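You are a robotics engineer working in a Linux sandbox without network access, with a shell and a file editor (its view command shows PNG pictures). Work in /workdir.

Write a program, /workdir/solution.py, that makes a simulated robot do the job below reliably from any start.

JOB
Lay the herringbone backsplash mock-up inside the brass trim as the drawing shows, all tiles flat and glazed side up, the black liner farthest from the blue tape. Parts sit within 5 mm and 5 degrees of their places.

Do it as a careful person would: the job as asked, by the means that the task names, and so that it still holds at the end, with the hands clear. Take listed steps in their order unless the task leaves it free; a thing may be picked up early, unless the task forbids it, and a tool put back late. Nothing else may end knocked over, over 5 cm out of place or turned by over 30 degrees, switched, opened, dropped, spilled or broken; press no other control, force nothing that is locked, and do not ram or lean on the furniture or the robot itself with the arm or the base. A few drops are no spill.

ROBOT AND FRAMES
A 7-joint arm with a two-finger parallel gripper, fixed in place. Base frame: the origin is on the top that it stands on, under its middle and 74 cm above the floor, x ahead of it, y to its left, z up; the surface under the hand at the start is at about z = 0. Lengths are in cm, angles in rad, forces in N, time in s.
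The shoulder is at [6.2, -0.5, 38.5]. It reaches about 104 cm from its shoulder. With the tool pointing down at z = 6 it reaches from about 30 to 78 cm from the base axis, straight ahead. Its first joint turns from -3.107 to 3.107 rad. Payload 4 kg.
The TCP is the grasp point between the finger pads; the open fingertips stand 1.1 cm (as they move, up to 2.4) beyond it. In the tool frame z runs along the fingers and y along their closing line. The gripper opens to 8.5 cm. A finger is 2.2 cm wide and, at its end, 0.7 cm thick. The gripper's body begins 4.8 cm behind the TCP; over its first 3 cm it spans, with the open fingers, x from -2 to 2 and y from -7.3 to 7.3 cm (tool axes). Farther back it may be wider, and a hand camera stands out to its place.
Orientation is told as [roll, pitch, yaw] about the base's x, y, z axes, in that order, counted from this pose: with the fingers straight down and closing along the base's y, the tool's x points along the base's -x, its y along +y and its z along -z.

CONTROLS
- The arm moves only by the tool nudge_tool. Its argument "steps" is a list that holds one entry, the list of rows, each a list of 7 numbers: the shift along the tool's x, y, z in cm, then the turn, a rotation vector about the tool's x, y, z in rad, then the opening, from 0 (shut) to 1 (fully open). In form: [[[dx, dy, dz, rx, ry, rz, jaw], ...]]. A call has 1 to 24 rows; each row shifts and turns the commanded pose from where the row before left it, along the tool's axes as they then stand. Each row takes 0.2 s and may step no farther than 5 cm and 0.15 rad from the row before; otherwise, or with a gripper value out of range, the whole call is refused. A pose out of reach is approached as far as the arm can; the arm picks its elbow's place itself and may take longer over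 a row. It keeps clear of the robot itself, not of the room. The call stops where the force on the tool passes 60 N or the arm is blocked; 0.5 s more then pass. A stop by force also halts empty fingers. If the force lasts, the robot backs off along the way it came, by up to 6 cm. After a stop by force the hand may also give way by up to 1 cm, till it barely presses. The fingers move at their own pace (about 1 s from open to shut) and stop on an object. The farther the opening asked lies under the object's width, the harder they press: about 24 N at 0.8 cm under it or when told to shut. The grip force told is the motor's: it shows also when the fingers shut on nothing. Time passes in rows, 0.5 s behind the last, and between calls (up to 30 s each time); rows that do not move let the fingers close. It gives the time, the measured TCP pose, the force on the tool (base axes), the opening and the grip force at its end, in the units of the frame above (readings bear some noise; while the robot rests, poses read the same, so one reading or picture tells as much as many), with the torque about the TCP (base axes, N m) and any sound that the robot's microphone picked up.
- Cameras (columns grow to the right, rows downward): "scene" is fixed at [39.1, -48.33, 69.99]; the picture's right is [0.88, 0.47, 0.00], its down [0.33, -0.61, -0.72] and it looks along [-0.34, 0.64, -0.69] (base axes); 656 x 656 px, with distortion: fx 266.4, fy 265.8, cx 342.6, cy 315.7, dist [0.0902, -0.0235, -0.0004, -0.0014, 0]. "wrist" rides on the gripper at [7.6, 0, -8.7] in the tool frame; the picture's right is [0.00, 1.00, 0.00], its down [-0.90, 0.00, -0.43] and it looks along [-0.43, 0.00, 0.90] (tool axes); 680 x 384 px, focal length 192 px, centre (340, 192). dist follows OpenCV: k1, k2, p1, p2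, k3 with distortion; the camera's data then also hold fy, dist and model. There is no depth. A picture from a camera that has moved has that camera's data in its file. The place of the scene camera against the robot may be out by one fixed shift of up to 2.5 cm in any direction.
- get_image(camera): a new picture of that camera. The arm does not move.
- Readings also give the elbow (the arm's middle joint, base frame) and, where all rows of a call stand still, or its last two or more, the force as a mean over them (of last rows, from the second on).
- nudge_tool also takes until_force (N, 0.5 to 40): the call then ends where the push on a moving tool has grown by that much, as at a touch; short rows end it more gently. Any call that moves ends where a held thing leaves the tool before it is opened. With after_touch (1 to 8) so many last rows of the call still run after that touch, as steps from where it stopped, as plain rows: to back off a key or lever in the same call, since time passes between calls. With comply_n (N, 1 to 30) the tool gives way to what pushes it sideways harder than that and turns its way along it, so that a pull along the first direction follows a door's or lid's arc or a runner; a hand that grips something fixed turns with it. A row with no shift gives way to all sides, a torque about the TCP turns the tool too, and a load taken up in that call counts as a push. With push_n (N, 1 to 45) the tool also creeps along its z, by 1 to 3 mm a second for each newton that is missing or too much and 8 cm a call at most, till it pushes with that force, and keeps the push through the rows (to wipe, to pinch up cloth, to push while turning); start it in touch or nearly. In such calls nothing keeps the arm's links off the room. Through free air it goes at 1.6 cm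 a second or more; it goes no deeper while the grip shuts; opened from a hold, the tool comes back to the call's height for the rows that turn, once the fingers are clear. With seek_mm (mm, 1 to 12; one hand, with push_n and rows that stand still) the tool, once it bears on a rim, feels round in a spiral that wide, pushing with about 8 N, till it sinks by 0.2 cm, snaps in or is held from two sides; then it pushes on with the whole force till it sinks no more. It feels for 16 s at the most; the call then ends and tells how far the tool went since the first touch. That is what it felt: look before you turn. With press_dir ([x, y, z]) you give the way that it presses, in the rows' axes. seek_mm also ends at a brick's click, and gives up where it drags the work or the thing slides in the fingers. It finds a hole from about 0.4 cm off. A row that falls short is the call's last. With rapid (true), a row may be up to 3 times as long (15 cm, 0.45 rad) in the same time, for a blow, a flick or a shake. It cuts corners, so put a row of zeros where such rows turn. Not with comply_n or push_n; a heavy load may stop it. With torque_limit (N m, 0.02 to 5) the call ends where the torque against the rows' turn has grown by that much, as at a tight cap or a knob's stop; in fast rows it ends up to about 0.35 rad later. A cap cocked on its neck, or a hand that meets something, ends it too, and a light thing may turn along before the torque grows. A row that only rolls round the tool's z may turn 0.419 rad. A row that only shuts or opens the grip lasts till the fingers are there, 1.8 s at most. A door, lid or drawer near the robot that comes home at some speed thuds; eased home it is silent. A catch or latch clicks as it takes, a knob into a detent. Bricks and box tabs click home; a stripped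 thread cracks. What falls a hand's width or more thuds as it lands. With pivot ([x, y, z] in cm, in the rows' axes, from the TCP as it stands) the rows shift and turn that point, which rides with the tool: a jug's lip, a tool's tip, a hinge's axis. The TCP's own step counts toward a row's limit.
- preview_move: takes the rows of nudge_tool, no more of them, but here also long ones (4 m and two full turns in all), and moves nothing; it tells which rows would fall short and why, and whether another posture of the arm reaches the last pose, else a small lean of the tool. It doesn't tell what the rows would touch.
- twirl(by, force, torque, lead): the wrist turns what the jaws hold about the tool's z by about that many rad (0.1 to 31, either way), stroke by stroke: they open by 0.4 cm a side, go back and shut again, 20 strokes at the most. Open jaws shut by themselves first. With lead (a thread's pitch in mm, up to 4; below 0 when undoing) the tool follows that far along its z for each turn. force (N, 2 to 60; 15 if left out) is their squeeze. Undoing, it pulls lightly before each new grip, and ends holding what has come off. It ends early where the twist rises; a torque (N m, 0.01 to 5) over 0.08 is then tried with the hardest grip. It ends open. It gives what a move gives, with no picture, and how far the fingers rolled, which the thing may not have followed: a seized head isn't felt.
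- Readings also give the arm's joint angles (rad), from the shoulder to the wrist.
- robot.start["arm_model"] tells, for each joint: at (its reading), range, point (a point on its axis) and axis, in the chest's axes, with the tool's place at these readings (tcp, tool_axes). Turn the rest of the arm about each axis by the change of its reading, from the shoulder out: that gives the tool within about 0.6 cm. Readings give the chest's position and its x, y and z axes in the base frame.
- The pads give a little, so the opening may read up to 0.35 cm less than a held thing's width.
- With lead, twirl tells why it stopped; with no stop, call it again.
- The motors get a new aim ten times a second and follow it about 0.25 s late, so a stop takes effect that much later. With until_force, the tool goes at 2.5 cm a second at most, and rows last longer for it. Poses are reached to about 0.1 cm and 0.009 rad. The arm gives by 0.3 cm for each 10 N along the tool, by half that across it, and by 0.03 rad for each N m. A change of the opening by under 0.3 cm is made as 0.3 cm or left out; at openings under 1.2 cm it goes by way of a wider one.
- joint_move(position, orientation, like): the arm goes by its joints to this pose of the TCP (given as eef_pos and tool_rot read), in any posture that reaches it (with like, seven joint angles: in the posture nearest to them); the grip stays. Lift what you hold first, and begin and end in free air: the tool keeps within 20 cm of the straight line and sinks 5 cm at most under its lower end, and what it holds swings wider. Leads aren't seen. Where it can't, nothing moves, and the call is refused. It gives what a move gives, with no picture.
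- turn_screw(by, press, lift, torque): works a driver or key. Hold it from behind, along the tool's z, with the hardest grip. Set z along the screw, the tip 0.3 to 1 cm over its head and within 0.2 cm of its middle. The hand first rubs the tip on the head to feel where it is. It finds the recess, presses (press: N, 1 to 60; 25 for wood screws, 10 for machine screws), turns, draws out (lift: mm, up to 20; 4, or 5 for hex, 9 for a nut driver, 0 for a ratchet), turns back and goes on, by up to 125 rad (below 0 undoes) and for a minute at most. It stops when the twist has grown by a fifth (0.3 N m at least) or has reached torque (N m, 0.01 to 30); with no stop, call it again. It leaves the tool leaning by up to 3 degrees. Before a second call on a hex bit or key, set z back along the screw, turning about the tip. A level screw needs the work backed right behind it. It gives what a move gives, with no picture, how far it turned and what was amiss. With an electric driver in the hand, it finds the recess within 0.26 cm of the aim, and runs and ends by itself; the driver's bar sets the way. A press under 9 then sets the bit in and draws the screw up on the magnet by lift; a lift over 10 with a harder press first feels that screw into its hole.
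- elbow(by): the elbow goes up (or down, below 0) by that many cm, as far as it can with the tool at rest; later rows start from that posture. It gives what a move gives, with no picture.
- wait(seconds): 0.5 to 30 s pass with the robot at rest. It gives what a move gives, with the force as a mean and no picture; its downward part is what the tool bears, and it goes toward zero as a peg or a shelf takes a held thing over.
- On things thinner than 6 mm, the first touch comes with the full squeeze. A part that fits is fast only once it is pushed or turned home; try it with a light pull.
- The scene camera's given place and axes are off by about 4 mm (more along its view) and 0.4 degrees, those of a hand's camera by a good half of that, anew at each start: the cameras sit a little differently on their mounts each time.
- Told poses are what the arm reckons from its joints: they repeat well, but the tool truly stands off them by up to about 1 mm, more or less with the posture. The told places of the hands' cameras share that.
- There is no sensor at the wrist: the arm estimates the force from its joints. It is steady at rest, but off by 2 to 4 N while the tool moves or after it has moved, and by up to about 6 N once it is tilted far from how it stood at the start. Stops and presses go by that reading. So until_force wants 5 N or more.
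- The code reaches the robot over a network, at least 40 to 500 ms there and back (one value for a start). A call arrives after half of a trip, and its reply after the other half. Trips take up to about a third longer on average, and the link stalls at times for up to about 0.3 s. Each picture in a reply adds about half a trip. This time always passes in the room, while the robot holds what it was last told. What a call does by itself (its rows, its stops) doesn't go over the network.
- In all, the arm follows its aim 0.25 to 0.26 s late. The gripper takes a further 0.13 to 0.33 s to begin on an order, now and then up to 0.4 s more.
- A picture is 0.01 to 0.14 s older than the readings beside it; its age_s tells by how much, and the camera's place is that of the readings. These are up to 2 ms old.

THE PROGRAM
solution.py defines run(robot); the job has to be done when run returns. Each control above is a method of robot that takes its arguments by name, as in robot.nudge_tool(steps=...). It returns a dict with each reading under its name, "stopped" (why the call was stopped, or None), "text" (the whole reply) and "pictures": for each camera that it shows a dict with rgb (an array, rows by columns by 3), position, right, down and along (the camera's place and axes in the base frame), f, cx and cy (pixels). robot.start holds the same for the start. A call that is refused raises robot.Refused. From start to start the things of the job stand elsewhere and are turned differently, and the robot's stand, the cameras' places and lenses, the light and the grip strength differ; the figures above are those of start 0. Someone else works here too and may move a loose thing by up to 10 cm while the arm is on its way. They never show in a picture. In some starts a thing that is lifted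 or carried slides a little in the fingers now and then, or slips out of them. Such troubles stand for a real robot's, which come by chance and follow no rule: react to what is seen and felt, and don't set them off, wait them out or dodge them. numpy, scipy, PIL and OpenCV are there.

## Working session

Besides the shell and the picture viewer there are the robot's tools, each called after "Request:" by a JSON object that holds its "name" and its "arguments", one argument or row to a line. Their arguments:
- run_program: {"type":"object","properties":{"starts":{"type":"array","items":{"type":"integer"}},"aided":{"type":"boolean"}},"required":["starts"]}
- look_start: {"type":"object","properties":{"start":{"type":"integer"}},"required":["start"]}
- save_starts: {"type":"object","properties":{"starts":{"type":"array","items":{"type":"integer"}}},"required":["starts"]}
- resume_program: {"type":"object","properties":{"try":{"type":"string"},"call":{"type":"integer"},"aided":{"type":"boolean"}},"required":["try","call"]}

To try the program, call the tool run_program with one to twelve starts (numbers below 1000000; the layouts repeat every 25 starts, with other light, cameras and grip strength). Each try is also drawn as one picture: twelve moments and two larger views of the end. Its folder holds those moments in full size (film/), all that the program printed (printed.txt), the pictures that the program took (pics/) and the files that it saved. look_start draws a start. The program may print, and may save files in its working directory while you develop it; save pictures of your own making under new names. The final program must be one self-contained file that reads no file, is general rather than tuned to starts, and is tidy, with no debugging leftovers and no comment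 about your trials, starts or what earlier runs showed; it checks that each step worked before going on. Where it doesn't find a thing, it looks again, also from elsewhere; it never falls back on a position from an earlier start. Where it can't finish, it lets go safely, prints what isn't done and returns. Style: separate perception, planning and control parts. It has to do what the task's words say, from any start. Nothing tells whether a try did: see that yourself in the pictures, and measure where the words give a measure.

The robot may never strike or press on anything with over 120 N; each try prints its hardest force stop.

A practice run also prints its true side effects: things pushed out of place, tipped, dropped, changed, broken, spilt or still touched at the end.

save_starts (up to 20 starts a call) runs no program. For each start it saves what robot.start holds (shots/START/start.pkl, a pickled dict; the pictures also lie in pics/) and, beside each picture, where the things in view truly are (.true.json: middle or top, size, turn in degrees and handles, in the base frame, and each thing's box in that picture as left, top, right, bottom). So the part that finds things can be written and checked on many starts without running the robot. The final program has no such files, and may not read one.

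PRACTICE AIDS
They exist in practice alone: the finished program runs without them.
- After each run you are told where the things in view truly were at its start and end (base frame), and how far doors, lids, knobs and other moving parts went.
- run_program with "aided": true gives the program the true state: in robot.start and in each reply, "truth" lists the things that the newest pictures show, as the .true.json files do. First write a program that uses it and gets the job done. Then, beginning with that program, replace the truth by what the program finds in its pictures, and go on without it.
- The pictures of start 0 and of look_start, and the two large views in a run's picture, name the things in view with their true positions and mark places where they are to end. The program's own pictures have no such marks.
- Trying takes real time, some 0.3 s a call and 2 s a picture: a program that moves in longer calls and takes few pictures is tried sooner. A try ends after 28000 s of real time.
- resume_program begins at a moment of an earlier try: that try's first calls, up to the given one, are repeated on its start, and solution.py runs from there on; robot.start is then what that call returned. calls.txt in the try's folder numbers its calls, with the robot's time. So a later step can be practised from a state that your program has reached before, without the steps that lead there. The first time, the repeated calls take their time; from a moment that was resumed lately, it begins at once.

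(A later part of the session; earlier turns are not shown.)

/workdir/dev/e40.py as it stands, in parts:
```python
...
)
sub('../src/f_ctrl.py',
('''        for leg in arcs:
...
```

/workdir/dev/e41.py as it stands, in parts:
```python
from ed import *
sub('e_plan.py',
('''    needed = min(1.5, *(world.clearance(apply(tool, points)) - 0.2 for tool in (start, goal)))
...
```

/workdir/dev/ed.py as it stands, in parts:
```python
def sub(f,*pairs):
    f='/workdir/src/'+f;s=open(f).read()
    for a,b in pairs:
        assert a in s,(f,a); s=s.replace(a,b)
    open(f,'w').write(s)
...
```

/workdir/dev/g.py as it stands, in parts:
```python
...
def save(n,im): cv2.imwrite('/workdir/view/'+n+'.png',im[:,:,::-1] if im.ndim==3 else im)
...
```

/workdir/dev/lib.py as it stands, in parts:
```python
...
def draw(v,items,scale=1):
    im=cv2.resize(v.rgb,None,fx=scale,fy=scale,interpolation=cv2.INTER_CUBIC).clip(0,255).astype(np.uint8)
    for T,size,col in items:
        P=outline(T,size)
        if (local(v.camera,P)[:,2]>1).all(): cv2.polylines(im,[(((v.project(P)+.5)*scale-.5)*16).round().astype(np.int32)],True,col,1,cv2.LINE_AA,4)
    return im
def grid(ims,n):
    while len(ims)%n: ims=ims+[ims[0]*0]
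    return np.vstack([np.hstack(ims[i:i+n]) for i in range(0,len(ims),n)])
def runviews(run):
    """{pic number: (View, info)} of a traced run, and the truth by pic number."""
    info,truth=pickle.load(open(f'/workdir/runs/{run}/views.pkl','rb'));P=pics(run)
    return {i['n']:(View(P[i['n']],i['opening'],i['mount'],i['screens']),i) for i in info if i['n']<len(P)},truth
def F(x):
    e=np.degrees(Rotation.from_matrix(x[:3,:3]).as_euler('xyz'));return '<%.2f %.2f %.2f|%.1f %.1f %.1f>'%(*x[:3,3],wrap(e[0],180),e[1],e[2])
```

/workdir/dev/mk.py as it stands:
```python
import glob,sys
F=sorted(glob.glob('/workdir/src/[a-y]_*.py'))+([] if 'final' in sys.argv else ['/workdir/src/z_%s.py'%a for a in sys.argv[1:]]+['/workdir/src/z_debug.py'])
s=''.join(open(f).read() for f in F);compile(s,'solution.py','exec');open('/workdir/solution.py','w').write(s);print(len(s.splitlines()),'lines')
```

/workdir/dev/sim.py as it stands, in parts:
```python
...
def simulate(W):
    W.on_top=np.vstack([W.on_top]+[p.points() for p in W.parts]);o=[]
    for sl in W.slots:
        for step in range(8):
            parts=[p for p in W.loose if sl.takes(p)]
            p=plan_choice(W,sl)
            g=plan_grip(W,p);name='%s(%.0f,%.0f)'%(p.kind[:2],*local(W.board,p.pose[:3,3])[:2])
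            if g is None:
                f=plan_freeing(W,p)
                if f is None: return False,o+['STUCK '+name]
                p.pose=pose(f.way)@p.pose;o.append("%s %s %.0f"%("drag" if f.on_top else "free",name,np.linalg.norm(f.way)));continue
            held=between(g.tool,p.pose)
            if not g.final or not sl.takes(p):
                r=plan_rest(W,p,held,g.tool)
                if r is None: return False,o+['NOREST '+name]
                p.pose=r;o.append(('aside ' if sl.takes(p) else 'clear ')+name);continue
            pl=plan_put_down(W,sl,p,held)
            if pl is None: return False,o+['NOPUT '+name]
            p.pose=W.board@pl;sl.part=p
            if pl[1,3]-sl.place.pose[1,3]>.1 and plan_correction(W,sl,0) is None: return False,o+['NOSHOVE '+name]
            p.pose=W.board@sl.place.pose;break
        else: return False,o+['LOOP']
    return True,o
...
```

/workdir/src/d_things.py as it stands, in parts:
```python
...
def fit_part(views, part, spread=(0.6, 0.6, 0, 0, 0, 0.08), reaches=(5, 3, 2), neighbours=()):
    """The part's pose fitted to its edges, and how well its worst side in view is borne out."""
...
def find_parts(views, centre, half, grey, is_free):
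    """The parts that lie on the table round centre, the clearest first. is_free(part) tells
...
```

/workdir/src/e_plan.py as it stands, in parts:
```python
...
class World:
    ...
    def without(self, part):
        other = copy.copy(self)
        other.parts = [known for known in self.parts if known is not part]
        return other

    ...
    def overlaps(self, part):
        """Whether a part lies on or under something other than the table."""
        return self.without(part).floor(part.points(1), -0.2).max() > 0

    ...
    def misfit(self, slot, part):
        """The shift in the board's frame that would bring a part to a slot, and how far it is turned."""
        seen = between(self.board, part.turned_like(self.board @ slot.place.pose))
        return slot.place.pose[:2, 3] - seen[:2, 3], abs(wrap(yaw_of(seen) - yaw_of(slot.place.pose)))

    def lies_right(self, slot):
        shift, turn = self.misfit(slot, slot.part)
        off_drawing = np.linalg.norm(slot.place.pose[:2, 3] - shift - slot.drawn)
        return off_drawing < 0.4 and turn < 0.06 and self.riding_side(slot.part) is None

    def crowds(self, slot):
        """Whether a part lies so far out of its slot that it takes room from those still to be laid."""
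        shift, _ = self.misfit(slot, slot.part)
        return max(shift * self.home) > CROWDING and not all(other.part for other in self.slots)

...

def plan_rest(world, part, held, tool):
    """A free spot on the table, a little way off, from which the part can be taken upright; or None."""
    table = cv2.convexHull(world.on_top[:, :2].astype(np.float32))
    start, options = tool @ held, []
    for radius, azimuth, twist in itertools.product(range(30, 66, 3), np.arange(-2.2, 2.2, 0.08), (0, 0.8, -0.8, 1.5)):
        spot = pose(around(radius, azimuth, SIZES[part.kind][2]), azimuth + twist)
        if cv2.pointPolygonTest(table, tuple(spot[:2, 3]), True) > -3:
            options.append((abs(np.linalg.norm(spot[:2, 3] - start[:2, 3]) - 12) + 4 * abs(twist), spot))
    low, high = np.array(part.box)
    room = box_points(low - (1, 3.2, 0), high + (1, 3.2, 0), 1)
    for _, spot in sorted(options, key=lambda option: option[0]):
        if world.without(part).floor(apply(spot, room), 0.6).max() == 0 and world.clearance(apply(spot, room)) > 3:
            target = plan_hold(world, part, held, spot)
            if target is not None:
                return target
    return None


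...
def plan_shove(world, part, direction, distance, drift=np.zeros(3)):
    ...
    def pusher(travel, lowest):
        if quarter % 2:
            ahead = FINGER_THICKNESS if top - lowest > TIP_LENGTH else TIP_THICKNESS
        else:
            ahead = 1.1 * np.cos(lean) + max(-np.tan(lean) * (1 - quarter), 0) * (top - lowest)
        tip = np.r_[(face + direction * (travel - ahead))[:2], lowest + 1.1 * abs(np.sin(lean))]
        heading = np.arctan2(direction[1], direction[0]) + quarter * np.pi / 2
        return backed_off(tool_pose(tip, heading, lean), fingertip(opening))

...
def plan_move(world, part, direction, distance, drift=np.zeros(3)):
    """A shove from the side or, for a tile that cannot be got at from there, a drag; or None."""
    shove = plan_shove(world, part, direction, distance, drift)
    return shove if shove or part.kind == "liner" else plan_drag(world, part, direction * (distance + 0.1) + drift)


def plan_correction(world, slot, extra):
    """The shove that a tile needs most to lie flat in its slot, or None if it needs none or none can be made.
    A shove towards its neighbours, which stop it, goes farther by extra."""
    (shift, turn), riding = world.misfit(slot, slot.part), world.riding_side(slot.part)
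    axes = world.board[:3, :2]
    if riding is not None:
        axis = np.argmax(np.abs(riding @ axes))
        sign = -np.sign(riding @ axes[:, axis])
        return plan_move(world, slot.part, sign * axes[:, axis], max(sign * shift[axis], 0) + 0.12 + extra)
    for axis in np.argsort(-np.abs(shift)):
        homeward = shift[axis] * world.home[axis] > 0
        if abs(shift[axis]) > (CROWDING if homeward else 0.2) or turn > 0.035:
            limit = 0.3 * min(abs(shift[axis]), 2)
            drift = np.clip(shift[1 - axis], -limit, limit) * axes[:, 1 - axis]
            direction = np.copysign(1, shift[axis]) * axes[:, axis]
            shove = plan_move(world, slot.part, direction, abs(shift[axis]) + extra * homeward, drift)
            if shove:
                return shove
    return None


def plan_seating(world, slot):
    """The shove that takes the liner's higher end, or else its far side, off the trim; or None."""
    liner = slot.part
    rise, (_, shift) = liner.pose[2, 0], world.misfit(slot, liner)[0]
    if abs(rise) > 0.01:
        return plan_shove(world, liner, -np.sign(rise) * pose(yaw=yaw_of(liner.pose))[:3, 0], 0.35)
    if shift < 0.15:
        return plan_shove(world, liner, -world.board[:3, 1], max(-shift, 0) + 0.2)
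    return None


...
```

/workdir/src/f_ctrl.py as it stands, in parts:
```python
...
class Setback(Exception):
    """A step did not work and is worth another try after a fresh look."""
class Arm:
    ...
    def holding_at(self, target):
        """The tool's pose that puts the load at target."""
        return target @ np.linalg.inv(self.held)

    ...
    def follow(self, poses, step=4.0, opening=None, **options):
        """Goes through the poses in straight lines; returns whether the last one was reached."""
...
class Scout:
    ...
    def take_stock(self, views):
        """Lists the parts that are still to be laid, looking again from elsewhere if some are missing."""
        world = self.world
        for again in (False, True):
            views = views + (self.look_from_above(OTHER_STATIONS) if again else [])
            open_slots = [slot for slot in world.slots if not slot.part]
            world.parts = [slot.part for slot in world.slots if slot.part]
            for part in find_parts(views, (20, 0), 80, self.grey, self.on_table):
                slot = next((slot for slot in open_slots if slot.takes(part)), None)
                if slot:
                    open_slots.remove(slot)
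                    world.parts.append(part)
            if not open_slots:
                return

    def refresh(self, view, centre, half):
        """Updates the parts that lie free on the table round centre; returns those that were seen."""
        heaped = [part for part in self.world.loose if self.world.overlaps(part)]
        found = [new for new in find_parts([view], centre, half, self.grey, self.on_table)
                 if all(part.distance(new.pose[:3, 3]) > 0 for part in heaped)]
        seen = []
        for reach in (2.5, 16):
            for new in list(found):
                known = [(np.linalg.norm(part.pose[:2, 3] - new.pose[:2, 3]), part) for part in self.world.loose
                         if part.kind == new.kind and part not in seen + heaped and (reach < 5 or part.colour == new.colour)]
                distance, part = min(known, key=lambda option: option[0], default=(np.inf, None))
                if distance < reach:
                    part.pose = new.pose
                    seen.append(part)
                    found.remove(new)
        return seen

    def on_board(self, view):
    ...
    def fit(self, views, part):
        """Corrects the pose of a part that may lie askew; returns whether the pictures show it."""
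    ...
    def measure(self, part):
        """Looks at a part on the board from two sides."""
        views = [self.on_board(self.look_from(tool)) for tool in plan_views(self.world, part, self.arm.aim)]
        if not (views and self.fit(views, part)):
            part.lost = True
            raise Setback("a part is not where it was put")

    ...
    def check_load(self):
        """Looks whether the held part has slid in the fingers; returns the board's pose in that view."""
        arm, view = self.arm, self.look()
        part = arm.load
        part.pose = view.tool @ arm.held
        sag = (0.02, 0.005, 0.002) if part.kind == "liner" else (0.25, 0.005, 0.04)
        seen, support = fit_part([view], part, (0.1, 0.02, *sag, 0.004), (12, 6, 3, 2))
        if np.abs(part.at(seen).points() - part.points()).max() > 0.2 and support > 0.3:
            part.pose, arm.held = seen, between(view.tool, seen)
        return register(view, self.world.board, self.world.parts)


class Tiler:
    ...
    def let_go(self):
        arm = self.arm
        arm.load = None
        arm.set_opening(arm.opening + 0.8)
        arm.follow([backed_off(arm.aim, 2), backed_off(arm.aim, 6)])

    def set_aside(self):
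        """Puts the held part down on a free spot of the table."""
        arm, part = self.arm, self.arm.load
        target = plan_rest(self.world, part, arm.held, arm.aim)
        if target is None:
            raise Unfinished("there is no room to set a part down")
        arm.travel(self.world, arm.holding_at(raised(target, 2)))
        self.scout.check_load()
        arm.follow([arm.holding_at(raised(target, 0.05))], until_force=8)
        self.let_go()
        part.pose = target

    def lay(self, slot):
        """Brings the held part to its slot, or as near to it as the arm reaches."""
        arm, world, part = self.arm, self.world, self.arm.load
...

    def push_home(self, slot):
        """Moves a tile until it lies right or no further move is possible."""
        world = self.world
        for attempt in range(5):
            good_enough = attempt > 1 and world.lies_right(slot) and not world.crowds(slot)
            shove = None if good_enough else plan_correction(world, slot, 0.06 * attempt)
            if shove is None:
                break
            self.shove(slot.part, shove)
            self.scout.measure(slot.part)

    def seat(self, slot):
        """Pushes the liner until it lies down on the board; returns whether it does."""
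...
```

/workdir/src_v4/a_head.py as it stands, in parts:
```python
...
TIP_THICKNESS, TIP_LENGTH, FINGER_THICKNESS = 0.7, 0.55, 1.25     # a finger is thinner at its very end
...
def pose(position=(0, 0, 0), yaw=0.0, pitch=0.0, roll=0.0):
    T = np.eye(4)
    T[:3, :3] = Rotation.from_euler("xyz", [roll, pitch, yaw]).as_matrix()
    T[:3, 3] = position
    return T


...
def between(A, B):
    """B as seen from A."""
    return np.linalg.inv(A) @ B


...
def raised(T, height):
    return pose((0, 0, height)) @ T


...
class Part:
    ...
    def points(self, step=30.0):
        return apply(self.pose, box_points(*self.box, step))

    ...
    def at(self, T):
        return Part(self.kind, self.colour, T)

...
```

```bash
cd /workdir; f=runs/036_start522/log.txt; sed -n "221,246p;358,372p;433,452p" $f | grep -v "=register\|^>let_go\|^>check\|   fit" | cut -c1-140; sed -n "130,140p;258,284p" $f | grep "fit\|regis\|=" | cut -c1-100
```

```text
>lay slot white-long<5.17 -6.00 1.20|0.0 0.0 90.0>
  #106 nudge t211 2 [46.9, -22.98, 7.03] F [0.0, -1.0, -1.0] o 5.12 j 0.0 -0.1 0.5 -1.2  
  #107 joint t214  [40.14, -12.02, 7.1] F [-0.0, -0.0, -2.0] o 5.12 j 0.0 -0.0 0.2 -0.5  
  #108 joint t218  [30.99, -4.15, 7.02] F [0.0, -0.0, -1.0] o 5.12 j 0.0 0.0 -0.1 0.2  
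  #109 nudge t219 2 [31.02, -4.24, 5.61] F [-0.0, 0.0, -0.0] o 5.12 j 0.0 0.0 -0.2 0.2  
  #110 pic 34
=held <0.10 0.04 0.71|-0.0 -4.9 0.2> on board <4.21 -0.94 3.63|-0.1 4.7 90.1>
  #111 nudge t221 3 [30.96, -4.27, 4.94] F [-0.0, 0.0, 0.0] o 5.12 j -0.2 -0.4 -0.3 0.6  
!lay Setback('something is in the way on the board')
!fetch Setback('something is in the way on the board')
>set_aside
  #112 nudge t224 2 [33.0, -4.57, 7.02] F [-1.0, 0.0, -1.0] o 5.12 j -0.1 -0.6 -0.1 0.8  
  #113 joint t227  [39.42, -13.48, 7.01] F [0.0, 1.0, -0.0] o 5.12 j 0.0 -0.1 0.1 0.2  
  #114 joint t229  [43.03, -25.35, 7.01] F [1.0, -1.0, -1.0] o 5.12 j 0.0 -0.0 0.3 0.0  
  #115 nudge t230 2 [43.05, -25.31, 3.91] F [-1.0, 1.0, -1.0] o 5.12 j 0.0 -0.0 0.2 0.0  
  #116 pic 35
=held <0.04 0.04 1.15|-0.0 0.3 0.1> on board <25.39 11.07 1.49|0.0 -5.4 55.8>
  #117 nudge t232 1 [43.1, -25.35, 2.44] F [1.0, 0.0, -0.0] o 5.12 j 0.0 -0.0 0.4 0.0  
  #118 nudge t234 1 [43.12, -25.36, 2.44] F [-0.0, -1.0, 1.0] o 5.96 j 0.0 -0.0 0.4 0.0  
>lay slot white-long<5.17 -6.00 1.20|0.0 0.0 90.0>
  #178 nudge t347 2 [43.13, -25.31, 7.06] F [1.0, -1.0, 0.0] o 5.12 j -0.0 0.0 0.4 -0.0  
  #179 joint t349  [38.7, -13.16, 7.13] F [0.0, 0.0, 0.0] o 5.12 j -0.0 0.0 0.2 0.1  
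  #180 joint t351  [31.13, -4.21, 7.03] F [-0.0, -1.0, -1.0] o 5.12 j 0.0 0.1 -0.1 0.1  
  #181 nudge t353 2 [31.11, -4.2, 5.66] F [0.0, 1.0, -0.0] o 5.12 j 0.0 0.1 -0.2 0.1  
  #182 pic 52
=held <0.09 0.04 0.72|-0.0 -4.9 0.1> on board <4.19 -0.83 3.66|0.2 4.9 90.1>
  #183 nudge t355 3 [31.01, -4.23, 4.95] F [0.0, -1.0, -1.0] o 5.12 j -0.1 -0.3 -0.3 0.5  
!lay Setback('something is in the way on the board')
!fetch Setback('something is in the way on the board')
>set_aside
  #184 nudge t357 2 [33.01, -4.51, 7.07] F [0.0, 1.0, -1.0] o 5.12 j -0.1 -0.5 -0.1 0.7  
>lay slot white-long<5.17 -6.00 1.20|0.0 0.0 90.0>
  #216 nudge t422 2 [43.1, -25.26, 7.12] F [0.0, -0.0, -0.0] o 5.12 j -0.0 0.0 0.5 -0.0  
  #217 joint t424  [38.32, -13.26, 7.07] F [-0.0, -1.0, -0.0] o 5.12 j -0.0 0.0 0.2 0.1  
  #218 joint t426  [30.57, -4.54, 7.08] F [-0.0, -0.0, -1.0] o 5.12 j 0.0 0.1 -0.1 0.1  
  #219 nudge t428 2 [30.59, -4.47, 5.71] F [-1.0, 0.0, -0.0] o 5.12 j 0.0 0.1 -0.2 0.1  
  #220 pic 62
=held <-0.00 0.04 0.91|-0.0 -3.0 0.0> on board <4.51 -1.40 3.49|-0.0 3.0 90.2>
  #221 nudge t435 3 [30.53, -4.53, 4.67] F [0.0, 0.0, -0.0] o 5.12 j -1.4 -1.3 -1.5 1.6  
  #222 pic 63
=held <0.00 0.05 1.09|-0.0 0.7 0.0> on board <4.57 -1.45 2.33|-0.1 -3.5 90.0>
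  #223 nudge t437 3 [30.11, -5.0, 4.61] F [1.0, -1.0, 0.0] o 5.12 j -1.4 -1.4 -1.5 1.7  
  #224 nudge t438 1 [30.11, -4.98, 4.61] F [1.0, -1.0, -0.0] o 5.12 j -1.4 -1.4 -1.5 1.7  
  #225 nudge t440 1 [30.11, -4.98, 4.61] F [1.0, -1.0, 1.0] o 5.96 j -1.4 -1.4 -1.5 1.7  
=register <-0.01 -0.03 0.00|0.0 0.0 0.1>
=register <-0.27 -0.06 0.00|0.0 0.0 0.0>
   fit <-0.07 -0.06 0.11|1.4 -2.5 -0.8> 0.60
   fit <-0.03 0.08 0.00|0.0 0.0 0.0> 0.61
=measured <10.31 -8.67 1.20|0.0 0.0 88.9>
=register <0.01 -0.00 0.00|0.0 0.0 0.0>
=register <0.00 -0.03 0.00|0.0 0.0 -0.0>
=register <0.02 -0.06 0.00|0.0 0.0 -0.0>
=register <-0.01 -0.02 0.00|0.0 0.0 0.0>
   fit <0.01 0.27 -0.05|-1.7 -1.1 1.4> 1.00
   fit <0.01 -0.00 0.00|0.0 0.0 -0.3> 0.98
   fit <0.08 0.09 0.38|8.2 -0.2 -0.0> 0.80
   fit <-0.04 0.02 0.00|0.0 0.0 -0.0> 0.88
=inspected -0.28,-0.07! 0.03,0.07
=register <-0.09 -0.02 0.00|0.0 0.0 0.0>
=register <-0.28 0.08 0.00|0.0 0.0 0.0>
   fit <0.03 0.05 -0.11|-2.0 1.3 -0.4> 0.85
   fit <-0.03 -0.04 0.00|0.0 0.0 -0.2> 0.64
=measured <10.04 -8.64 1.20|0.0 0.0 89.4>
```

```bash
cd /workdir/dev; cat > t32.py <<'E'
from lib import *
V,_=runviews('036_start522')
ims=[]
for n in (33,34,52,62):
    v,i=V[n]
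    held=V[n+1][1]['held'] if n==33 else i['held']
    part=Part('long','white',v.tool@held)
    seen,s=fit_part([v],part,(0.1,0.02,0.25,0.005,0.04,0.004),(12,6,3,2))
    seen2,s2=fit_part([v],part,(0.1,0.02,0.25,0.005,0.04,0.004),(3,2))
    print(n,F(held),F(between(v.tool,seen)),round(s,2),F(between(v.tool,seen2)),round(s2,2))
    im=draw(v,[(part.pose,(10.18,4.98),(255,0,0)),(seen,(10.18,4.98),(0,0,255))],2)
    ims.append(im[200:768,330:1030])
save('a',grid(ims,2))
E
python3 t32.py
```

```text
33 <0.02 0.03 1.18|-0.0 -0.1 0.1> <0.04 0.03 1.13|0.0 -0.0 0.2> 1.0 <0.04 0.03 1.13|0.0 -0.0 0.2> 1.0
34 <0.02 0.03 1.18|-0.0 -0.1 0.1> <0.10 0.04 0.71|-0.0 -4.9 0.2> 0.58 <0.05 0.04 1.11|-0.0 0.7 0.1> 1.0
52 <-0.06 0.03 1.19|0.0 -0.1 -0.0> <0.09 0.04 0.72|-0.0 -4.9 0.1> 0.34 <0.09 0.05 1.11|-0.0 0.5 -0.0> 0.81
62 <-0.05 0.03 1.20|-0.0 0.2 -0.0> <-0.00 0.04 0.91|-0.0 -3.0 0.0> 0.55 <-0.02 0.04 1.13|-0.0 0.4 -0.0> 1.0
```

```bash
cd /workdir; f=runs/036_start501/log.txt; grep -n "^=part" $f | cut -c1-100;  n=$(grep -n "#327 nudge" $f | cut -d: -f1); sed -n "$((n-42)),$((n+12))p" $f | grep -v "^  #.*joint\|=register\|^>let_go\|^>check\|^>confirm\|^>reach" | cut -c1-140
```

```text
37:=part green-long<39.17 47.28 1.20|0.0 0.0 2.8>
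38:=part green-long<23.27 46.49 1.20|0.0 0.0 11.1>
39:=part green-long<32.87 57.80 1.20|0.0 0.0 159.7>
40:=part white-square<27.55 -33.02 1.20|0.0 0.0 35.3>
41:=part white-long<24.92 -12.20 1.20|0.0 0.0 7.1>
42:=part green-long<5.48 43.33 1.20|0.0 0.0 23.2>
43:=part white-long<9.55 -29.13 1.20|0.0 0.0 173.0>
44:=part white-long<20.07 -3.88 1.20|0.0 0.0 1.2>
45:=part green-square<22.36 70.89 1.20|0.0 0.0 1.3>
46:=part green-square<13.79 70.75 1.20|0.0 0.0 15.6>
47:=part white-square<35.29 -15.17 1.20|0.0 0.0 16.5>
48:=part black-liner<29.21 39.82 2.00|0.0 0.0 177.9>
49:=part white-long<43.69 1.68 1.20|0.0 0.0 173.5>
  #310 nudge t466 2 [38.69, 11.31, 11.48] F [1.0, -1.0, 1.0] o 8.52 j -0.0 0.0 0.3 1.2  
  #312 pic 88
   fit <-0.06 -0.02 -0.01|-1.4 -0.2 0.0> 1.00
   fit <0.01 -0.02 0.00|0.0 0.0 0.1> 1.00
=measured <7.80 6.91 1.20|0.0 0.0 -179.9>
>push_home slot green-long<7.75 6.88 1.20|0.0 0.0 0.0>
>fetch slot white-square<0.03 6.88 1.20|0.0 0.0 0.0>
>pick white-long<24.92 -12.20 1.20|0.0 0.0 7.1>
>approach white-long<24.92 -12.20 1.20|0.0 0.0 7.1>
  #313 nudge t473 2 [38.65, 2.37, 11.48] F [-0.0, -0.0, -1.0] o 6.52 j 0.0 -0.0 0.3 0.7  
  #315 nudge t476 2 [27.04, -11.92, 9.34] F [1.0, -2.0, 2.0] o 6.52 j 0.1 -0.1 0.1 0.7  
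  #316 pic 89
>refresh
=seen 0
   fit <-0.26 0.00 0.00|0.0 0.0 -0.1> 1.00
=approach white-long<24.66 -12.23 1.20|0.0 0.0 7.0> grip<27.79 -11.84 2.40|0.0 4.3 7.0> o6.5 False
  #317 nudge t478 3 [28.1, -11.94, 4.38] F [-0.0, -1.0, 0.0] o 6.52 j 0.0 -0.1 -0.1 0.7  
  #318 pic 90
   fit <0.11 0.02 0.00|0.0 0.0 0.0> 0.81
  #319 nudge t480 1 [28.04, -11.91, 2.41] F [-0.0, -1.0, 0.0] o 6.52 j 0.1 0.0 -0.1 0.5  
  #320 pic 91
   fit <0.04 -0.04 0.00|0.0 0.0 -0.1> 0.80
  #321 nudge t482 1 [28.02, -11.9, 2.44] F [0.0, -2.0, 1.0] o 5.12 j 0.1 0.0 -0.1 0.5  
  #322 pic 92
   fit <-0.02 0.02 0.00|0.0 0.0 -0.0> 0.80
=held <-3.02 -0.02 1.51|0.0 4.5 0.0>
>set_aside
  #323 nudge t484 2 [28.03, -11.9, 7.82] F [1.0, -1.0, -1.0] o 5.12 j 0.1 0.0 0.0 0.5  
  #325 nudge t487 2 [39.81, -12.72, 4.46] F [-2.0, -1.0, -1.0] o 5.12 j 0.0 -0.0 0.3 0.0  
  #326 pic 93
   fit <0.00 0.01 0.04|0.0 0.2 -0.0> 0.80
=held <-3.02 -0.02 1.51|0.0 4.5 0.0> on board <31.57 5.20 2.00|-0.1 0.1 69.6>
  #327 nudge t489 1 [39.87, -12.76, 3.57] F [-0.0, -1.0, 2.0] o 5.12 j 0.0 -0.0 0.3 0.0 STOP stopped in row 1: the force on the tool changed
  #328 nudge t490 1 [39.86, -12.76, 3.56] F [-0.0, -1.0, 0.0] o 5.96 j 0.0 -0.0 0.3 0.0  
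  #329 nudge t492 3 [40.28, -12.95, 9.57] F [-1.0, 1.0, -2.0] o 5.96 j 0.0 -0.0 0.4 0.0  
>fetch slot white-square<0.03 6.88 1.20|0.0 0.0 0.0>
>pick white-square<22.50 -12.37 1.20|0.0 0.0 96.8>
>approach white-square<22.50 -12.37 1.20|0.0 0.0 96.8>
  #330 nudge t493 2 [40.28, -12.96, 9.56] F [-1.0, 0.0, -2.0] o 6.56 j 0.0 -0.0 0.4 0.0  
  #332 nudge t496 2 [24.62, -12.1, 9.39] F [0.0, -1.0, -0.0] o 6.56 j 0.1 0.2 0.1 0.4  
  #333 pic 94
>refresh
=seen 2
```

```bash
cd /workdir/dev; cat > e42.py <<'E'
from ed import *
sub('e_plan.py',
('''            ahead = FINGER_THICKNESS if top - lowest > TIP_LENGTH else TIP_THICKNESS
''','''            ahead = FINGER_THICKNESS - 0.2 if top - lowest > TIP_LENGTH else TIP_THICKNESS
'''),
('''    A shove towards its neighbours, which stop it, goes farther by extra."""''',
 '''    A shove towards its neighbours, which stop it, goes farther by extra, given for both axes of the board."""'''),
('''max(sign * shift[axis], 0) + 0.12 + extra)''','''max(sign * shift[axis], 0) + 0.12 + extra[axis])'''),
('''abs(shift[axis]) + extra * homeward, drift)''','''abs(shift[axis]) + extra[axis] * homeward, drift)'''),
('''def plan_seating(world, slot):''','''def plan_widening(world, slot):
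    """For a tile that has caught on a neighbour on its way to a slot: that neighbour and the shove
    that moves it a little aside; or None."""
    place = slot.place.at(world.board @ slot.place.pose)
    beside = [other for other in world.slots if other.part and other is not slot
              and max(other.part.distance(part.points(0.3)).min() for part in (place, slot.part)) < 0.6]
    for other in beside:
        distance = world.misfit(other, other.part)[0][0] * world.home[0] + 0.25
        shove = distance > 0.05 and plan_move(world, other.part, world.home[0] * world.board[:3, 0], distance)
        if shove:
            return other.part, shove
    return None


def plan_seating(world, slot):'''),
('''        if cv2.pointPolygonTest(table, tuple(spot[:2, 3]), True) > -3:
''','''        shunned = any(np.linalg.norm(tool[:2, 3] - spot[:2, 3]) < 10 for tool in world.blocked)
        if cv2.pointPolygonTest(table, tuple(spot[:2, 3]), True) > -3 and not shunned:
'''),
('''def plan_rest(world, part, held, tool):
    """A free spot on the table, a little way off, from which the part can be taken upright; or None."""
    table = cv2.convexHull(world.on_top[:, :2].astype(np.float32))
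    start, options = tool @ held, []
''','''def plan_rest(world, part, held):
    """A free spot on the table, a little way off, from which the held part can be taken upright; or None."""
    table = cv2.convexHull(world.on_top[:, :2].astype(np.float32))
    start, options = part.pose, []
'''),
)
sub('f_ctrl.py',
('''        heaped = [part for part in self.world.loose if self.world.overlaps(part)]
        found = [new for new in find_parts([view], centre, half, self.grey, self.on_table)
                 if all(part.distance(new.pose[:3, 3]) > 0 for part in heaped)]
        seen = []
        for reach in (2.5, 16):
            for new in list(found):
                known = [(np.linalg.norm(part.pose[:2, 3] - new.pose[:2, 3]), part) for part in self.world.loose
                         if part.kind == new.kind and part not in seen + heaped and (reach < 5 or part.colour == new.colour)]
                distance, part = min(known, key=lambda option: option[0], default=(np.inf, None))
                if distance < reach:
                    part.pose = new.pose
                    seen.append(part)
                    found.remove(new)
        return seen
''','''        world = self.world
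        free = [part for part in world.loose if not world.overlaps(part)]
        found, seen = find_parts([view], centre, half, self.grey, self.on_table), []
        for moved in (False, True):
            for new in found:
                known = [(np.linalg.norm(part.pose[:2, 3] - new.pose[:2, 3]), part) for part in free
                         if part.kind == new.kind and part not in seen and (part.colour == new.colour or not moved)]
                distance, part = min(known, key=lambda option: option[0], default=(np.inf, None))
                if distance < (16 if moved else 2.5) and not world.without(part).overlaps(new):
                    part.pose = new.pose
                    seen.append(part)
        return seen
'''),
('''        seen, support = fit_part([view], part, (0.1, 0.02, *sag, 0.004), (12, 6, 3, 2))
''','''        fits = [fit_part([view], part, (0.1, 0.02, *sag, 0.004), reaches) for reaches in ((3, 2), (12, 6, 3, 2))]
        seen, support = max(fits, key=lambda fit: fit[1])
'''),
('''plan_rest(self.world, part, arm.held, arm.aim)''','''plan_rest(self.world, part, arm.held)'''),
('''        arm.follow([arm.holding_at(raised(target, 0.05))], until_force=8)
        self.let_go()
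''','''        arm.follow([arm.holding_at(raised(target, 0.05))], until_force=8)
        if part.pose[2, 3] > target[2, 3] + 0.7:
            self.world.blocked.append(arm.aim)
            raise Setback("something is in the way on the table")
        self.let_go()
'''),
('''        world = self.world
        for attempt in range(5):
            good_enough = attempt > 1 and world.lies_right(slot) and not world.crowds(slot)
            shove = None if good_enough else plan_correction(world, slot, 0.06 * attempt)
            if shove is None:
                break
            self.shove(slot.part, shove)
            self.scout.measure(slot.part)
''','''        world, extra = self.world, np.zeros(2)
        for attempt in range(5):
            good_enough = attempt > 1 and world.lies_right(slot) and not world.crowds(slot)
            shove = None if good_enough else plan_correction(world, slot, extra)
            if shove is None:
                break
            self.nudge(slot.part, shove)
            way = shove.way @ world.board[:3, :2]
            axis = np.argmax(np.abs(way))
            short = world.misfit(slot, slot.part)[0][axis] * np.sign(way[axis])
            widening = plan_widening(world, slot) if short > 1 else None
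            if widening:
                self.nudge(*widening)
            else:
                extra[axis] += np.clip(short, 0.06, 0.25)
'''),
('''            self.shove(slot.part, shove)
            self.scout.measure(slot.part)

    def settle''','''            self.nudge(slot.part, shove)

    def settle'''),
('''    def push_home(self, slot):''','''    def nudge(self, part, shove):
        """Shoves a laid part and measures where it has got to."""
        self.shove(part, shove)
        self.scout.measure(part)

    def push_home(self, slot):'''),
('''        """Moves a tile until it lies right or no further move is possible."""''',
 '''        """Moves a tile until it lies right or no further move is possible. A shove that falls short goes
        farther the next time."""'''),
)
s=open('sim.py').read().replace('plan_rest(W,p,held,g.tool)','plan_rest(W,p,held)').replace('plan_correction(W,sl,0)','plan_correction(W,sl,np.zeros(2))');open('sim.py','w').write(s)
E
python3 e42.py; grep -n "def overlaps" -A3 ../src/e_plan.py; grep -n "def without" -A4 ../src/e_plan.py
```

```text
151:    def overlaps(self, part):
152-        """Whether a part lies on or under something other than the table."""
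153-        return self.without(part).floor(part.points(1), -0.2).max() > 0
154-
123:    def without(self, part):
124-        other = copy.copy(self)
125-        other.parts = [known for known in self.parts if known is not part]
126-        return other
127-
```

```bash
cd /workdir; python3 dev/mk.py; cd dev; timeout 500 python3 sim.py real 2>&1 | cut -c1-120 | awk '{print $1,$2,$3}' | paste -sd' '
```

```text
1853 lines
0 True 4s 1 True 5s 2 True 4s 3 True 7s 4 True 4s 5 True 3s 6 True 3s 7 True 3s 8 True 3s 9 True 12s 10 True 4s 11 True 4s 12 True 3s 13 True 3s 14 True 4s 15 True 16s 16 True 3s 17 True 3s 18 True 3s 19 True 4s 20 True 4s 21 True 4s 23 True 4s
```

Request:
{"name": "run_program", "arguments": {
  "starts": [515,522,542,501,502,504,508,509]
}}

```text
start 515: the program ran to its end; ended at 950 s after 615 calls; force stops 0; side effects: none; picture: runs/037_start515/film.png
truly, at the start (base frame, cm): long tile middle [11.9, 23.9, 0.6], turned 16.0 degrees; long tile middle [8.8, 45.0, 0.6], turned -167.0 degrees; long tile middle [26.2, 26.1, 0.6], turned 1.0 degrees; long tile middle [29.1, 35.9, 0.6], turned 2.0 degrees; long tile middle [30.9, -18.5, 0.6], turned 2.0 degrees; long tile middle [14.3, -31.9, 0.6], turned -46.0 degrees; long tile middle [50.1, -22.0, 0.6], turned 34.0 degrees; long tile middle [45.2, -37.3, 0.6], turned 66.0 degrees; square tile middle [21.9, 48.9, 0.6], turned 11.0 degrees; square tile middle [33.1, 47.8, 0.6], turned -126.0 degrees; square tile middle [18.1, -48.5, 0.6], turned 162.0 degrees; square tile middle [33.5, -30.0, 0.6], turned 112.0 degrees; pencil liner middle [36.0, 17.9, 1.0], turned 8.0 degrees; filler spreader middle [66.7, 46.9, 0.8], turned -70.0 degrees; tile drawing middle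 [63.1, 8.4, 13.3], turned -93.0 degrees
truly, at the end (base frame, cm): long tile middle [38.9, -7.8, 1.9], turned -90.0 degrees; long tile middle [33.6, -2.6, 1.9], turned 90.0 degrees; long tile middle [23.3, 7.7, 1.9], turned 90.0 degrees; long tile middle [28.5, 2.5, 1.9], turned 90.0 degrees; long tile middle [31.1, 10.3, 1.9], turned 0.0 degrees; long tile middle [25.9, -5.3, 1.9], turned 0.0 degrees; long tile middle [31.1, -10.4, 1.9], turned 0.0 degrees; long tile middle [36.3, 5.1, 1.9], turned -180.0 degrees; square tile middle [38.9, 10.3, 1.9], turned -90.0 degrees; square tile middle [23.3, -10.4, 1.9], turned 90.0 degrees; square tile middle [38.8, 0.0, 1.9], turned -90.0 degrees; square tile middle [23.3, 0.0, 1.9], turned -90.0 degrees; pencil liner middle [42.4, 0.0, 2.3], turned 90.0 degrees; tile drawing middle [63.1, 8.4, 13.3], turned -93.0 degrees

start 522: the program ran to its end; ended at 1215 s after 656 calls; force stops 0; side effects: none; picture: runs/037_start522/film.png
truly, at the start (base frame, cm): long tile middle [33.2, 55.8, 0.6], turned 157.0 degrees; long tile middle [3.9, 30.7, 0.6], turned -39.0 degrees; long tile middle [44.8, 21.3, 0.6], turned 4.0 degrees; long tile middle [41.5, 42.3, 0.6], turned 45.0 degrees; long tile middle [17.0, -22.9, 0.6], turned 13.0 degrees; long tile middle [25.5, -33.4, 0.6], turned -12.0 degrees; long tile middle [46.9, -23.1, 0.6], turned -102.0 degrees; long tile middle [42.9, -37.3, 0.6], turned -176.0 degrees; square tile middle [19.0, 31.4, 0.6], turned 167.0 degrees; square tile middle [19.0, 51.8, 0.6], turned -88.0 degrees; square tile middle [29.6, -18.0, 0.6], turned 179.0 degrees; square tile middle [12.1, -45.9, 0.6], turned -131.0 degrees; pencil liner middle [21.5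, 18.1, 1.0], turned 16.0 degrees; filler spreader middle [66.7, 46.9, 0.8], turned -70.0 degrees; tile drawing middle [63.5, 4.7, 13.3], turned -85.0 degrees
truly, at the end (base frame, cm): long tile middle [38.8, -7.8, 1.9], turned 90.0 degrees; long tile middle [28.5, 2.4, 1.9], turned -90.0 degrees; long tile middle [23.3, 7.8, 1.9], turned 90.0 degrees; long tile middle [33.7, -2.7, 1.9], turned -90.0 degrees; long tile middle [31.1, -10.4, 1.9], turned 0.0 degrees; long tile middle [36.3, 5.0, 1.9], turned 0.0 degrees; long tile middle [25.9, -5.3, 1.9], turned 0.0 degrees; long tile middle [31.0, 10.2, 1.9], turned -180.0 degrees; square tile middle [23.3, -10.4, 1.9], turned 0.0 degrees; square tile middle [38.8, 10.2, 1.9], turned -180.0 degrees; square tile middle [23.3, 0.0, 1.9], turned 0.0 degrees; square tile middle [38.8, -0.1, 1.9], turned -90.0 degrees; pencil liner middle [42.4, 0.1, 2.3], turned -90.0 degrees; tile drawing middle [63.5, 4.7, 13.3], turned -85.0 degrees

start 542: the program ran to its end; ended at 997 s after 630 calls; force stops 0; side effects: none; picture: runs/037_start542/film.png
truly, at the start (base frame, cm): long tile middle [62.3, 7.1, 0.6], turned -155.0 degrees; long tile middle [39.3, 5.1, 0.6], turned -76.0 degrees; long tile middle [40.0, -10.1, 0.6], turned -34.0 degrees; long tile middle [51.2, -5.1, 0.6], turned -123.0 degrees; long tile middle [-30.7, -44.7, 0.6], turned -102.0 degrees; long tile middle [-12.4, -32.9, 0.6], turned 10.0 degrees; long tile middle [3.4, -40.3, 0.6], turned -55.0 degrees; long tile middle [-5.6, -47.5, 0.6], turned -4.0 degrees; square tile middle [51.5, 20.1, 0.6], turned 87.0 degrees; square tile middle [33.6, 16.6, 0.6], turned -137.0 degrees; square tile middle [-23.5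, -57.0, 0.6], turned -49.0 degrees; square tile middle [0.4, -63.5, 0.6], turned -47.0 degrees; pencil liner middle [28.4, -9.5, 1.0], turned -53.0 degrees; filler spreader middle [73.2, -14.0, 0.8], turned -115.0 degrees
truly, at the end (base frame, cm): long tile middle [14.9, -33.0, 1.9], turned 45.0 degrees; long tile middle [15.0, -18.2, 1.9], turned -135.0 degrees; long tile middle [15.0, -10.9, 1.9], turned -135.0 degrees; long tile middle [15.0, -25.5, 1.9], turned 45.0 degrees; long tile middle [7.8, -29.2, 1.9], turned -45.0 degrees; long tile middle [7.7, -21.9, 1.9], turned 135.0 degrees; long tile middle [22.3, -14.6, 1.9], turned -45.0 degrees; long tile middle [22.3, -21.9, 1.9], turned 135.0 degrees; square tile middle [27.8, -20.1, 1.9], turned 45.0 degrees; square tile middle [2.3, -23.8, 1.9], turned 45.0 degrees; square tile middle [20.4, -27.5, 1.9], turned 45.0 degrees; square tile middle [9.5, -16.4, 1.9], turned 45.0 degrees; pencil liner middle [22.9, -29.9, 2.3], turned -135.0 degrees; tile drawing middle [34.4, -44.3, 13.3], turned -137.0 degrees

start 501: the program ran to its end; ended at 1114 s after 716 calls; force stops 0; side effects: none; picture: runs/037_start501/film.png
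truly, at the start (base frame, cm): long tile middle [23.4, 46.4, 0.6], turned 11.0 degrees; long tile middle [5.6, 43.3, 0.6], turned 23.0 degrees; long tile middle [39.3, 47.2, 0.6], turned 3.0 degrees; long tile middle [32.9, 57.8, 0.6], turned -20.0 degrees; long tile middle [20.4, -3.8, 0.6], turned 1.0 degrees; long tile middle [25.1, -12.3, 0.6], turned 7.0 degrees; long tile middle [9.8, -29.3, 0.6], turned 173.0 degrees; long tile middle [43.8, 1.6, 0.6], turned -7.0 degrees; square tile middle [13.8, 70.7, 0.6], turned -75.0 degrees; square tile middle [22.3, 70.9, 0.6], turned 2.0 degrees; square tile middle [35.5, -15.2, 0.6], turned -73.0 degrees; square tile middle [27.7, -33.1, 0.6], turned 126.0 degrees; pencil liner middle [29.4, 39.7, 1.0], turned -2.0 degrees
truly, at the end (base frame, cm): long tile middle [23.3, 27.6, 1.9], turned 90.0 degrees; long tile middle [33.6, 17.3, 1.9], turned 90.0 degrees; long tile middle [28.5, 22.4, 1.9], turned 90.0 degrees; long tile middle [38.9, 12.2, 1.9], turned 90.0 degrees; long tile middle [36.3, 25.0, 1.9], turned 0.0 degrees; long tile middle [31.0, 30.2, 1.9], turned 0.0 degrees; long tile middle [31.2, 9.6, 1.9], turned -180.0 degrees; long tile middle [25.9, 14.7, 1.9], turned 0.0 degrees; square tile middle [23.3, 9.6, 1.9], turned -90.0 degrees; square tile middle [38.9, 30.2, 1.9], turned -90.0 degrees; square tile middle [23.3, 19.9, 1.9], turned 0.0 degrees; square tile middle [38.8, 19.9, 1.9], turned -180.0 degrees; pencil liner middle [42.3, 20.0, 2.3], turned 90.0 degrees; tile drawing middle [64.7, 24.8, 13.3], turned -84.0 degrees

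start 502: the program ran to its end; ended at 991 s after 628 calls; force stops 0; side effects: none; picture: runs/037_start502/film.png
truly, at the start (base frame, cm): long tile middle [32.8, 12.8, 0.6], turned 127.0 degrees; long tile middle [52.7, 9.4, 0.6], turned 34.0 degrees; long tile middle [44.8, -1.5, 0.6], turned -18.0 degrees; long tile middle [61.2, -4.3, 0.6], turned 45.0 degrees; long tile middle [4.4, -22.6, 0.6], turned -45.0 degrees; long tile middle [-11.2, -26.2, 0.6], turned -61.0 degrees; long tile middle [15.1, -38.7, 0.6], turned 32.0 degrees; long tile middle [7.3, -50.7, 0.6], turned 147.0 degrees; square tile middle [40.2, 19.9, 0.6], turned 5.0 degrees; square tile middle [41.4, 31.2, 0.6], turned -10.0 degrees; square tile middle [-16.5, -47.5, 0.6], turned 128.0 degrees; square tile middle [-3.4, -44.2, 0.6], turned -71.0 degrees; pencil liner middle [32.9, -1.7, 1.0], turned -40.0 degrees; tile drawing middle [42.9, -46.9, 13.3], turned -130.0 degrees
truly, at the end (base frame, cm): long tile middle [25.4, -14.9, 1.9], turned -135.0 degrees; long tile middle [25.5, -29.5, 1.9], turned -135.0 degrees; long tile middle [25.5, -7.6, 1.9], turned 45.0 degrees; long tile middle [25.4, -22.2, 1.9], turned -135.0 degrees; long tile middle [32.7, -11.3, 1.9], turned -45.0 degrees; long tile middle [32.7, -18.6, 1.9], turned -45.0 degrees; long tile middle [18.1, -25.9, 1.9], turned 135.0 degrees; long tile middle [18.1, -18.6, 1.9], turned 135.0 degrees; square tile middle [12.6, -20.3, 1.9], turned 45.0 degrees; square tile middle [38.3, -16.7, 1.9], turned -136.0 degrees; square tile middle [30.9, -24.1, 1.9], turned -135.0 degrees; square tile middle [19.9, -13.1, 1.9], turned 45.0 degrees; pencil liner middle [33.4, -26.4, 2.3],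 turned 45.0 degrees; tile drawing middle [42.9, -46.9, 13.3], turned -130.0 degrees

start 504: the program ran to its end; ended at 772 s after 568 calls; force stops 0; side effects: none; picture: runs/037_start504/film.png
truly, at the start (base frame, cm): long tile middle [37.4, 4.1, 0.6], turned -46.0 degrees; long tile middle [28.5, 18.7, 0.6], turned -167.0 degrees; long tile middle [46.5, -5.1, 0.6], turned -51.0 degrees; long tile middle [61.6, -12.0, 0.6], turned -22.0 degrees; long tile middle [-23.3, -41.8, 0.6], turned 24.0 degrees; long tile middle [-2.7, -34.0, 0.6], turned -63.0 degrees; long tile middle [13.3, -47.2, 0.6], turned 100.0 degrees; long tile middle [2.0, -50.2, 0.6], turned 132.0 degrees; square tile middle [53.0, 5.4, 0.6], turned 40.0 degrees; square tile middle [46.4, 24.4, 0.6], turned 155.0 degrees; square tile middle [-10.0, -45.2, 0.6], turned 165.0 degrees; square tile middle [4.8, -65.3, 0.6], turned -176.0 degrees; pencil liner middle [36.4, -10.5, 1.0], turned -42.0 degrees
truly, at the end (base frame, cm): long tile middle [22.0, -18.2, 1.9], turned -135.0 degrees; long tile middle [22.1, -33.0, 1.9], turned 45.0 degrees; long tile middle [22.0, -10.9, 1.9], turned 45.0 degrees; long tile middle [22.1, -25.5, 1.9], turned -135.0 degrees; long tile middle [14.8, -29.2, 1.9], turned 135.0 degrees; long tile middle [14.8, -21.9, 1.9], turned -45.0 degrees; long tile middle [29.3, -14.5, 1.9], turned 135.0 degrees; long tile middle [29.3, -21.9, 1.9], turned 135.0 degrees; square tile middle [9.3, -23.7, 1.9], turned -135.0 degrees; square tile middle [34.8, -20.1, 1.9], turned 45.0 degrees; square tile middle [16.6, -16.4, 1.9], turned -135.0 degrees; square tile middle [27.6, -27.5, 1.9], turned -135.0 degrees; pencil liner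 middle [29.9, -30.0, 2.3], turned -135.0 degrees; tile drawing middle [47.4, -38.4, 13.3], turned -139.0 degrees

start 508: the program ran to its end; ended at 1131 s after 787 calls; force stops 0; side effects: none; picture: runs/037_start508/film.png
truly, at the start (base frame, cm): long tile middle [16.0, 24.5, 0.6], turned 12.0 degrees; long tile middle [11.9, 35.0, 0.6], turned 180.0 degrees; long tile middle [38.4, 25.7, 0.6], turned 157.0 degrees; long tile middle [22.8, 52.6, 0.6], turned -91.0 degrees; long tile middle [11.8, -20.4, 0.6], turned 26.0 degrees; long tile middle [29.1, -53.3, 0.6], turned -102.0 degrees; long tile middle [30.4, -21.2, 0.6], turned 30.0 degrees; long tile middle [26.7, -38.2, 0.6], turned 53.0 degrees; square tile middle [42.0, 43.4, 0.6], turned 147.0 degrees; square tile middle [28.4, 35.7, 0.6], turned -19.0 degrees; square tile middle [9.3, -40.5, 0.6], turned 120.0 degrees; square tile middle [41.1, -34.2, 0.6], turned 103.0 degrees; pencil liner middle [25.4, 17.6, 1.0], turned -4.0 degrees
truly, at the end (base frame, cm): long tile middle [28.5, 2.5, 1.9], turned -90.0 degrees; long tile middle [33.6, -2.7, 1.9], turned 90.0 degrees; long tile middle [23.3, 7.7, 1.9], turned -90.0 degrees; long tile middle [38.8, -7.8, 1.9], turned 90.0 degrees; long tile middle [31.0, 10.3, 1.9], turned -180.0 degrees; long tile middle [36.2, 5.1, 1.9], turned 0.0 degrees; long tile middle [31.1, -10.4, 1.9], turned 0.0 degrees; long tile middle [25.9, -5.3, 1.9], turned -180.0 degrees; square tile middle [38.9, 10.3, 1.9], turned 90.0 degrees; square tile middle [23.3, -10.5, 1.9], turned -180.0 degrees; square tile middle [38.8, 0.0, 1.9], turned -180.0 degrees; square tile middle [23.3, -0.2, 1.9], turned -90.0 degrees; pencil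 liner middle [42.3, 0.1, 2.3], turned 90.0 degrees; tile drawing middle [57.6, 12.1, 13.3], turned -90.0 degrees

start 509: the program ran to its end; ended at 873 s after 564 calls; force stops 0; side effects: none; picture: runs/037_start509/film.png
truly, at the start (base frame, cm): long tile middle [12.6, 32.9, 0.6], turned 21.0 degrees; long tile middle [17.9, 42.7, 0.6], turned -5.0 degrees; long tile middle [42.2, 37.5, 0.6], turned -1.0 degrees; long tile middle [37.3, 44.8, 0.6], turned 2.0 degrees; long tile middle [26.7, -8.9, 0.6], turned -1.0 degrees; long tile middle [11.0, -19.3, 0.6], turned -18.0 degrees; long tile middle [41.7, -14.5, 0.6], turned -126.0 degrees; long tile middle [47.9, -26.8, 0.6], turned -25.0 degrees; square tile middle [52.6, 50.7, 0.6], turned -135.0 degrees; square tile middle [22.1, 56.0, 0.6], turned -94.0 degrees; square tile middle [19.1, -29.6, 0.6], turned -105.0 degrees; square tile middle [32.5, -32.1, 0.6], turned -140.0 degrees; pencil liner middle [39.7, 29.7, 1.0], turned -5.0 degrees
truly, at the end (base frame, cm): long tile middle [28.6, 12.5, 1.9], turned 90.0 degrees; long tile middle [38.8, 2.2, 1.9], turned 90.0 degrees; long tile middle [23.4, 17.8, 1.9], turned 90.0 degrees; long tile middle [33.7, 7.3, 1.9], turned 90.0 degrees; long tile middle [31.1, 20.2, 1.9], turned 0.0 degrees; long tile middle [36.3, 15.1, 1.9], turned 0.0 degrees; long tile middle [31.1, -0.4, 1.9], turned 180.0 degrees; long tile middle [25.9, 4.7, 1.9], turned 0.0 degrees; square tile middle [23.3, -0.4, 1.9], turned -90.0 degrees; square tile middle [38.9, 20.3, 1.9], turned 179.0 degrees; square tile middle [23.4, 10.0, 1.9], turned 90.0 degrees; square tile middle [38.9, 9.9, 1.9], turned -90.0 degrees; pencil liner middle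 [42.4, 10.1, 2.3], turned 90.0 degrees; tile drawing middle [67.0, 7.7, 13.3], turned -88.0 degrees
```

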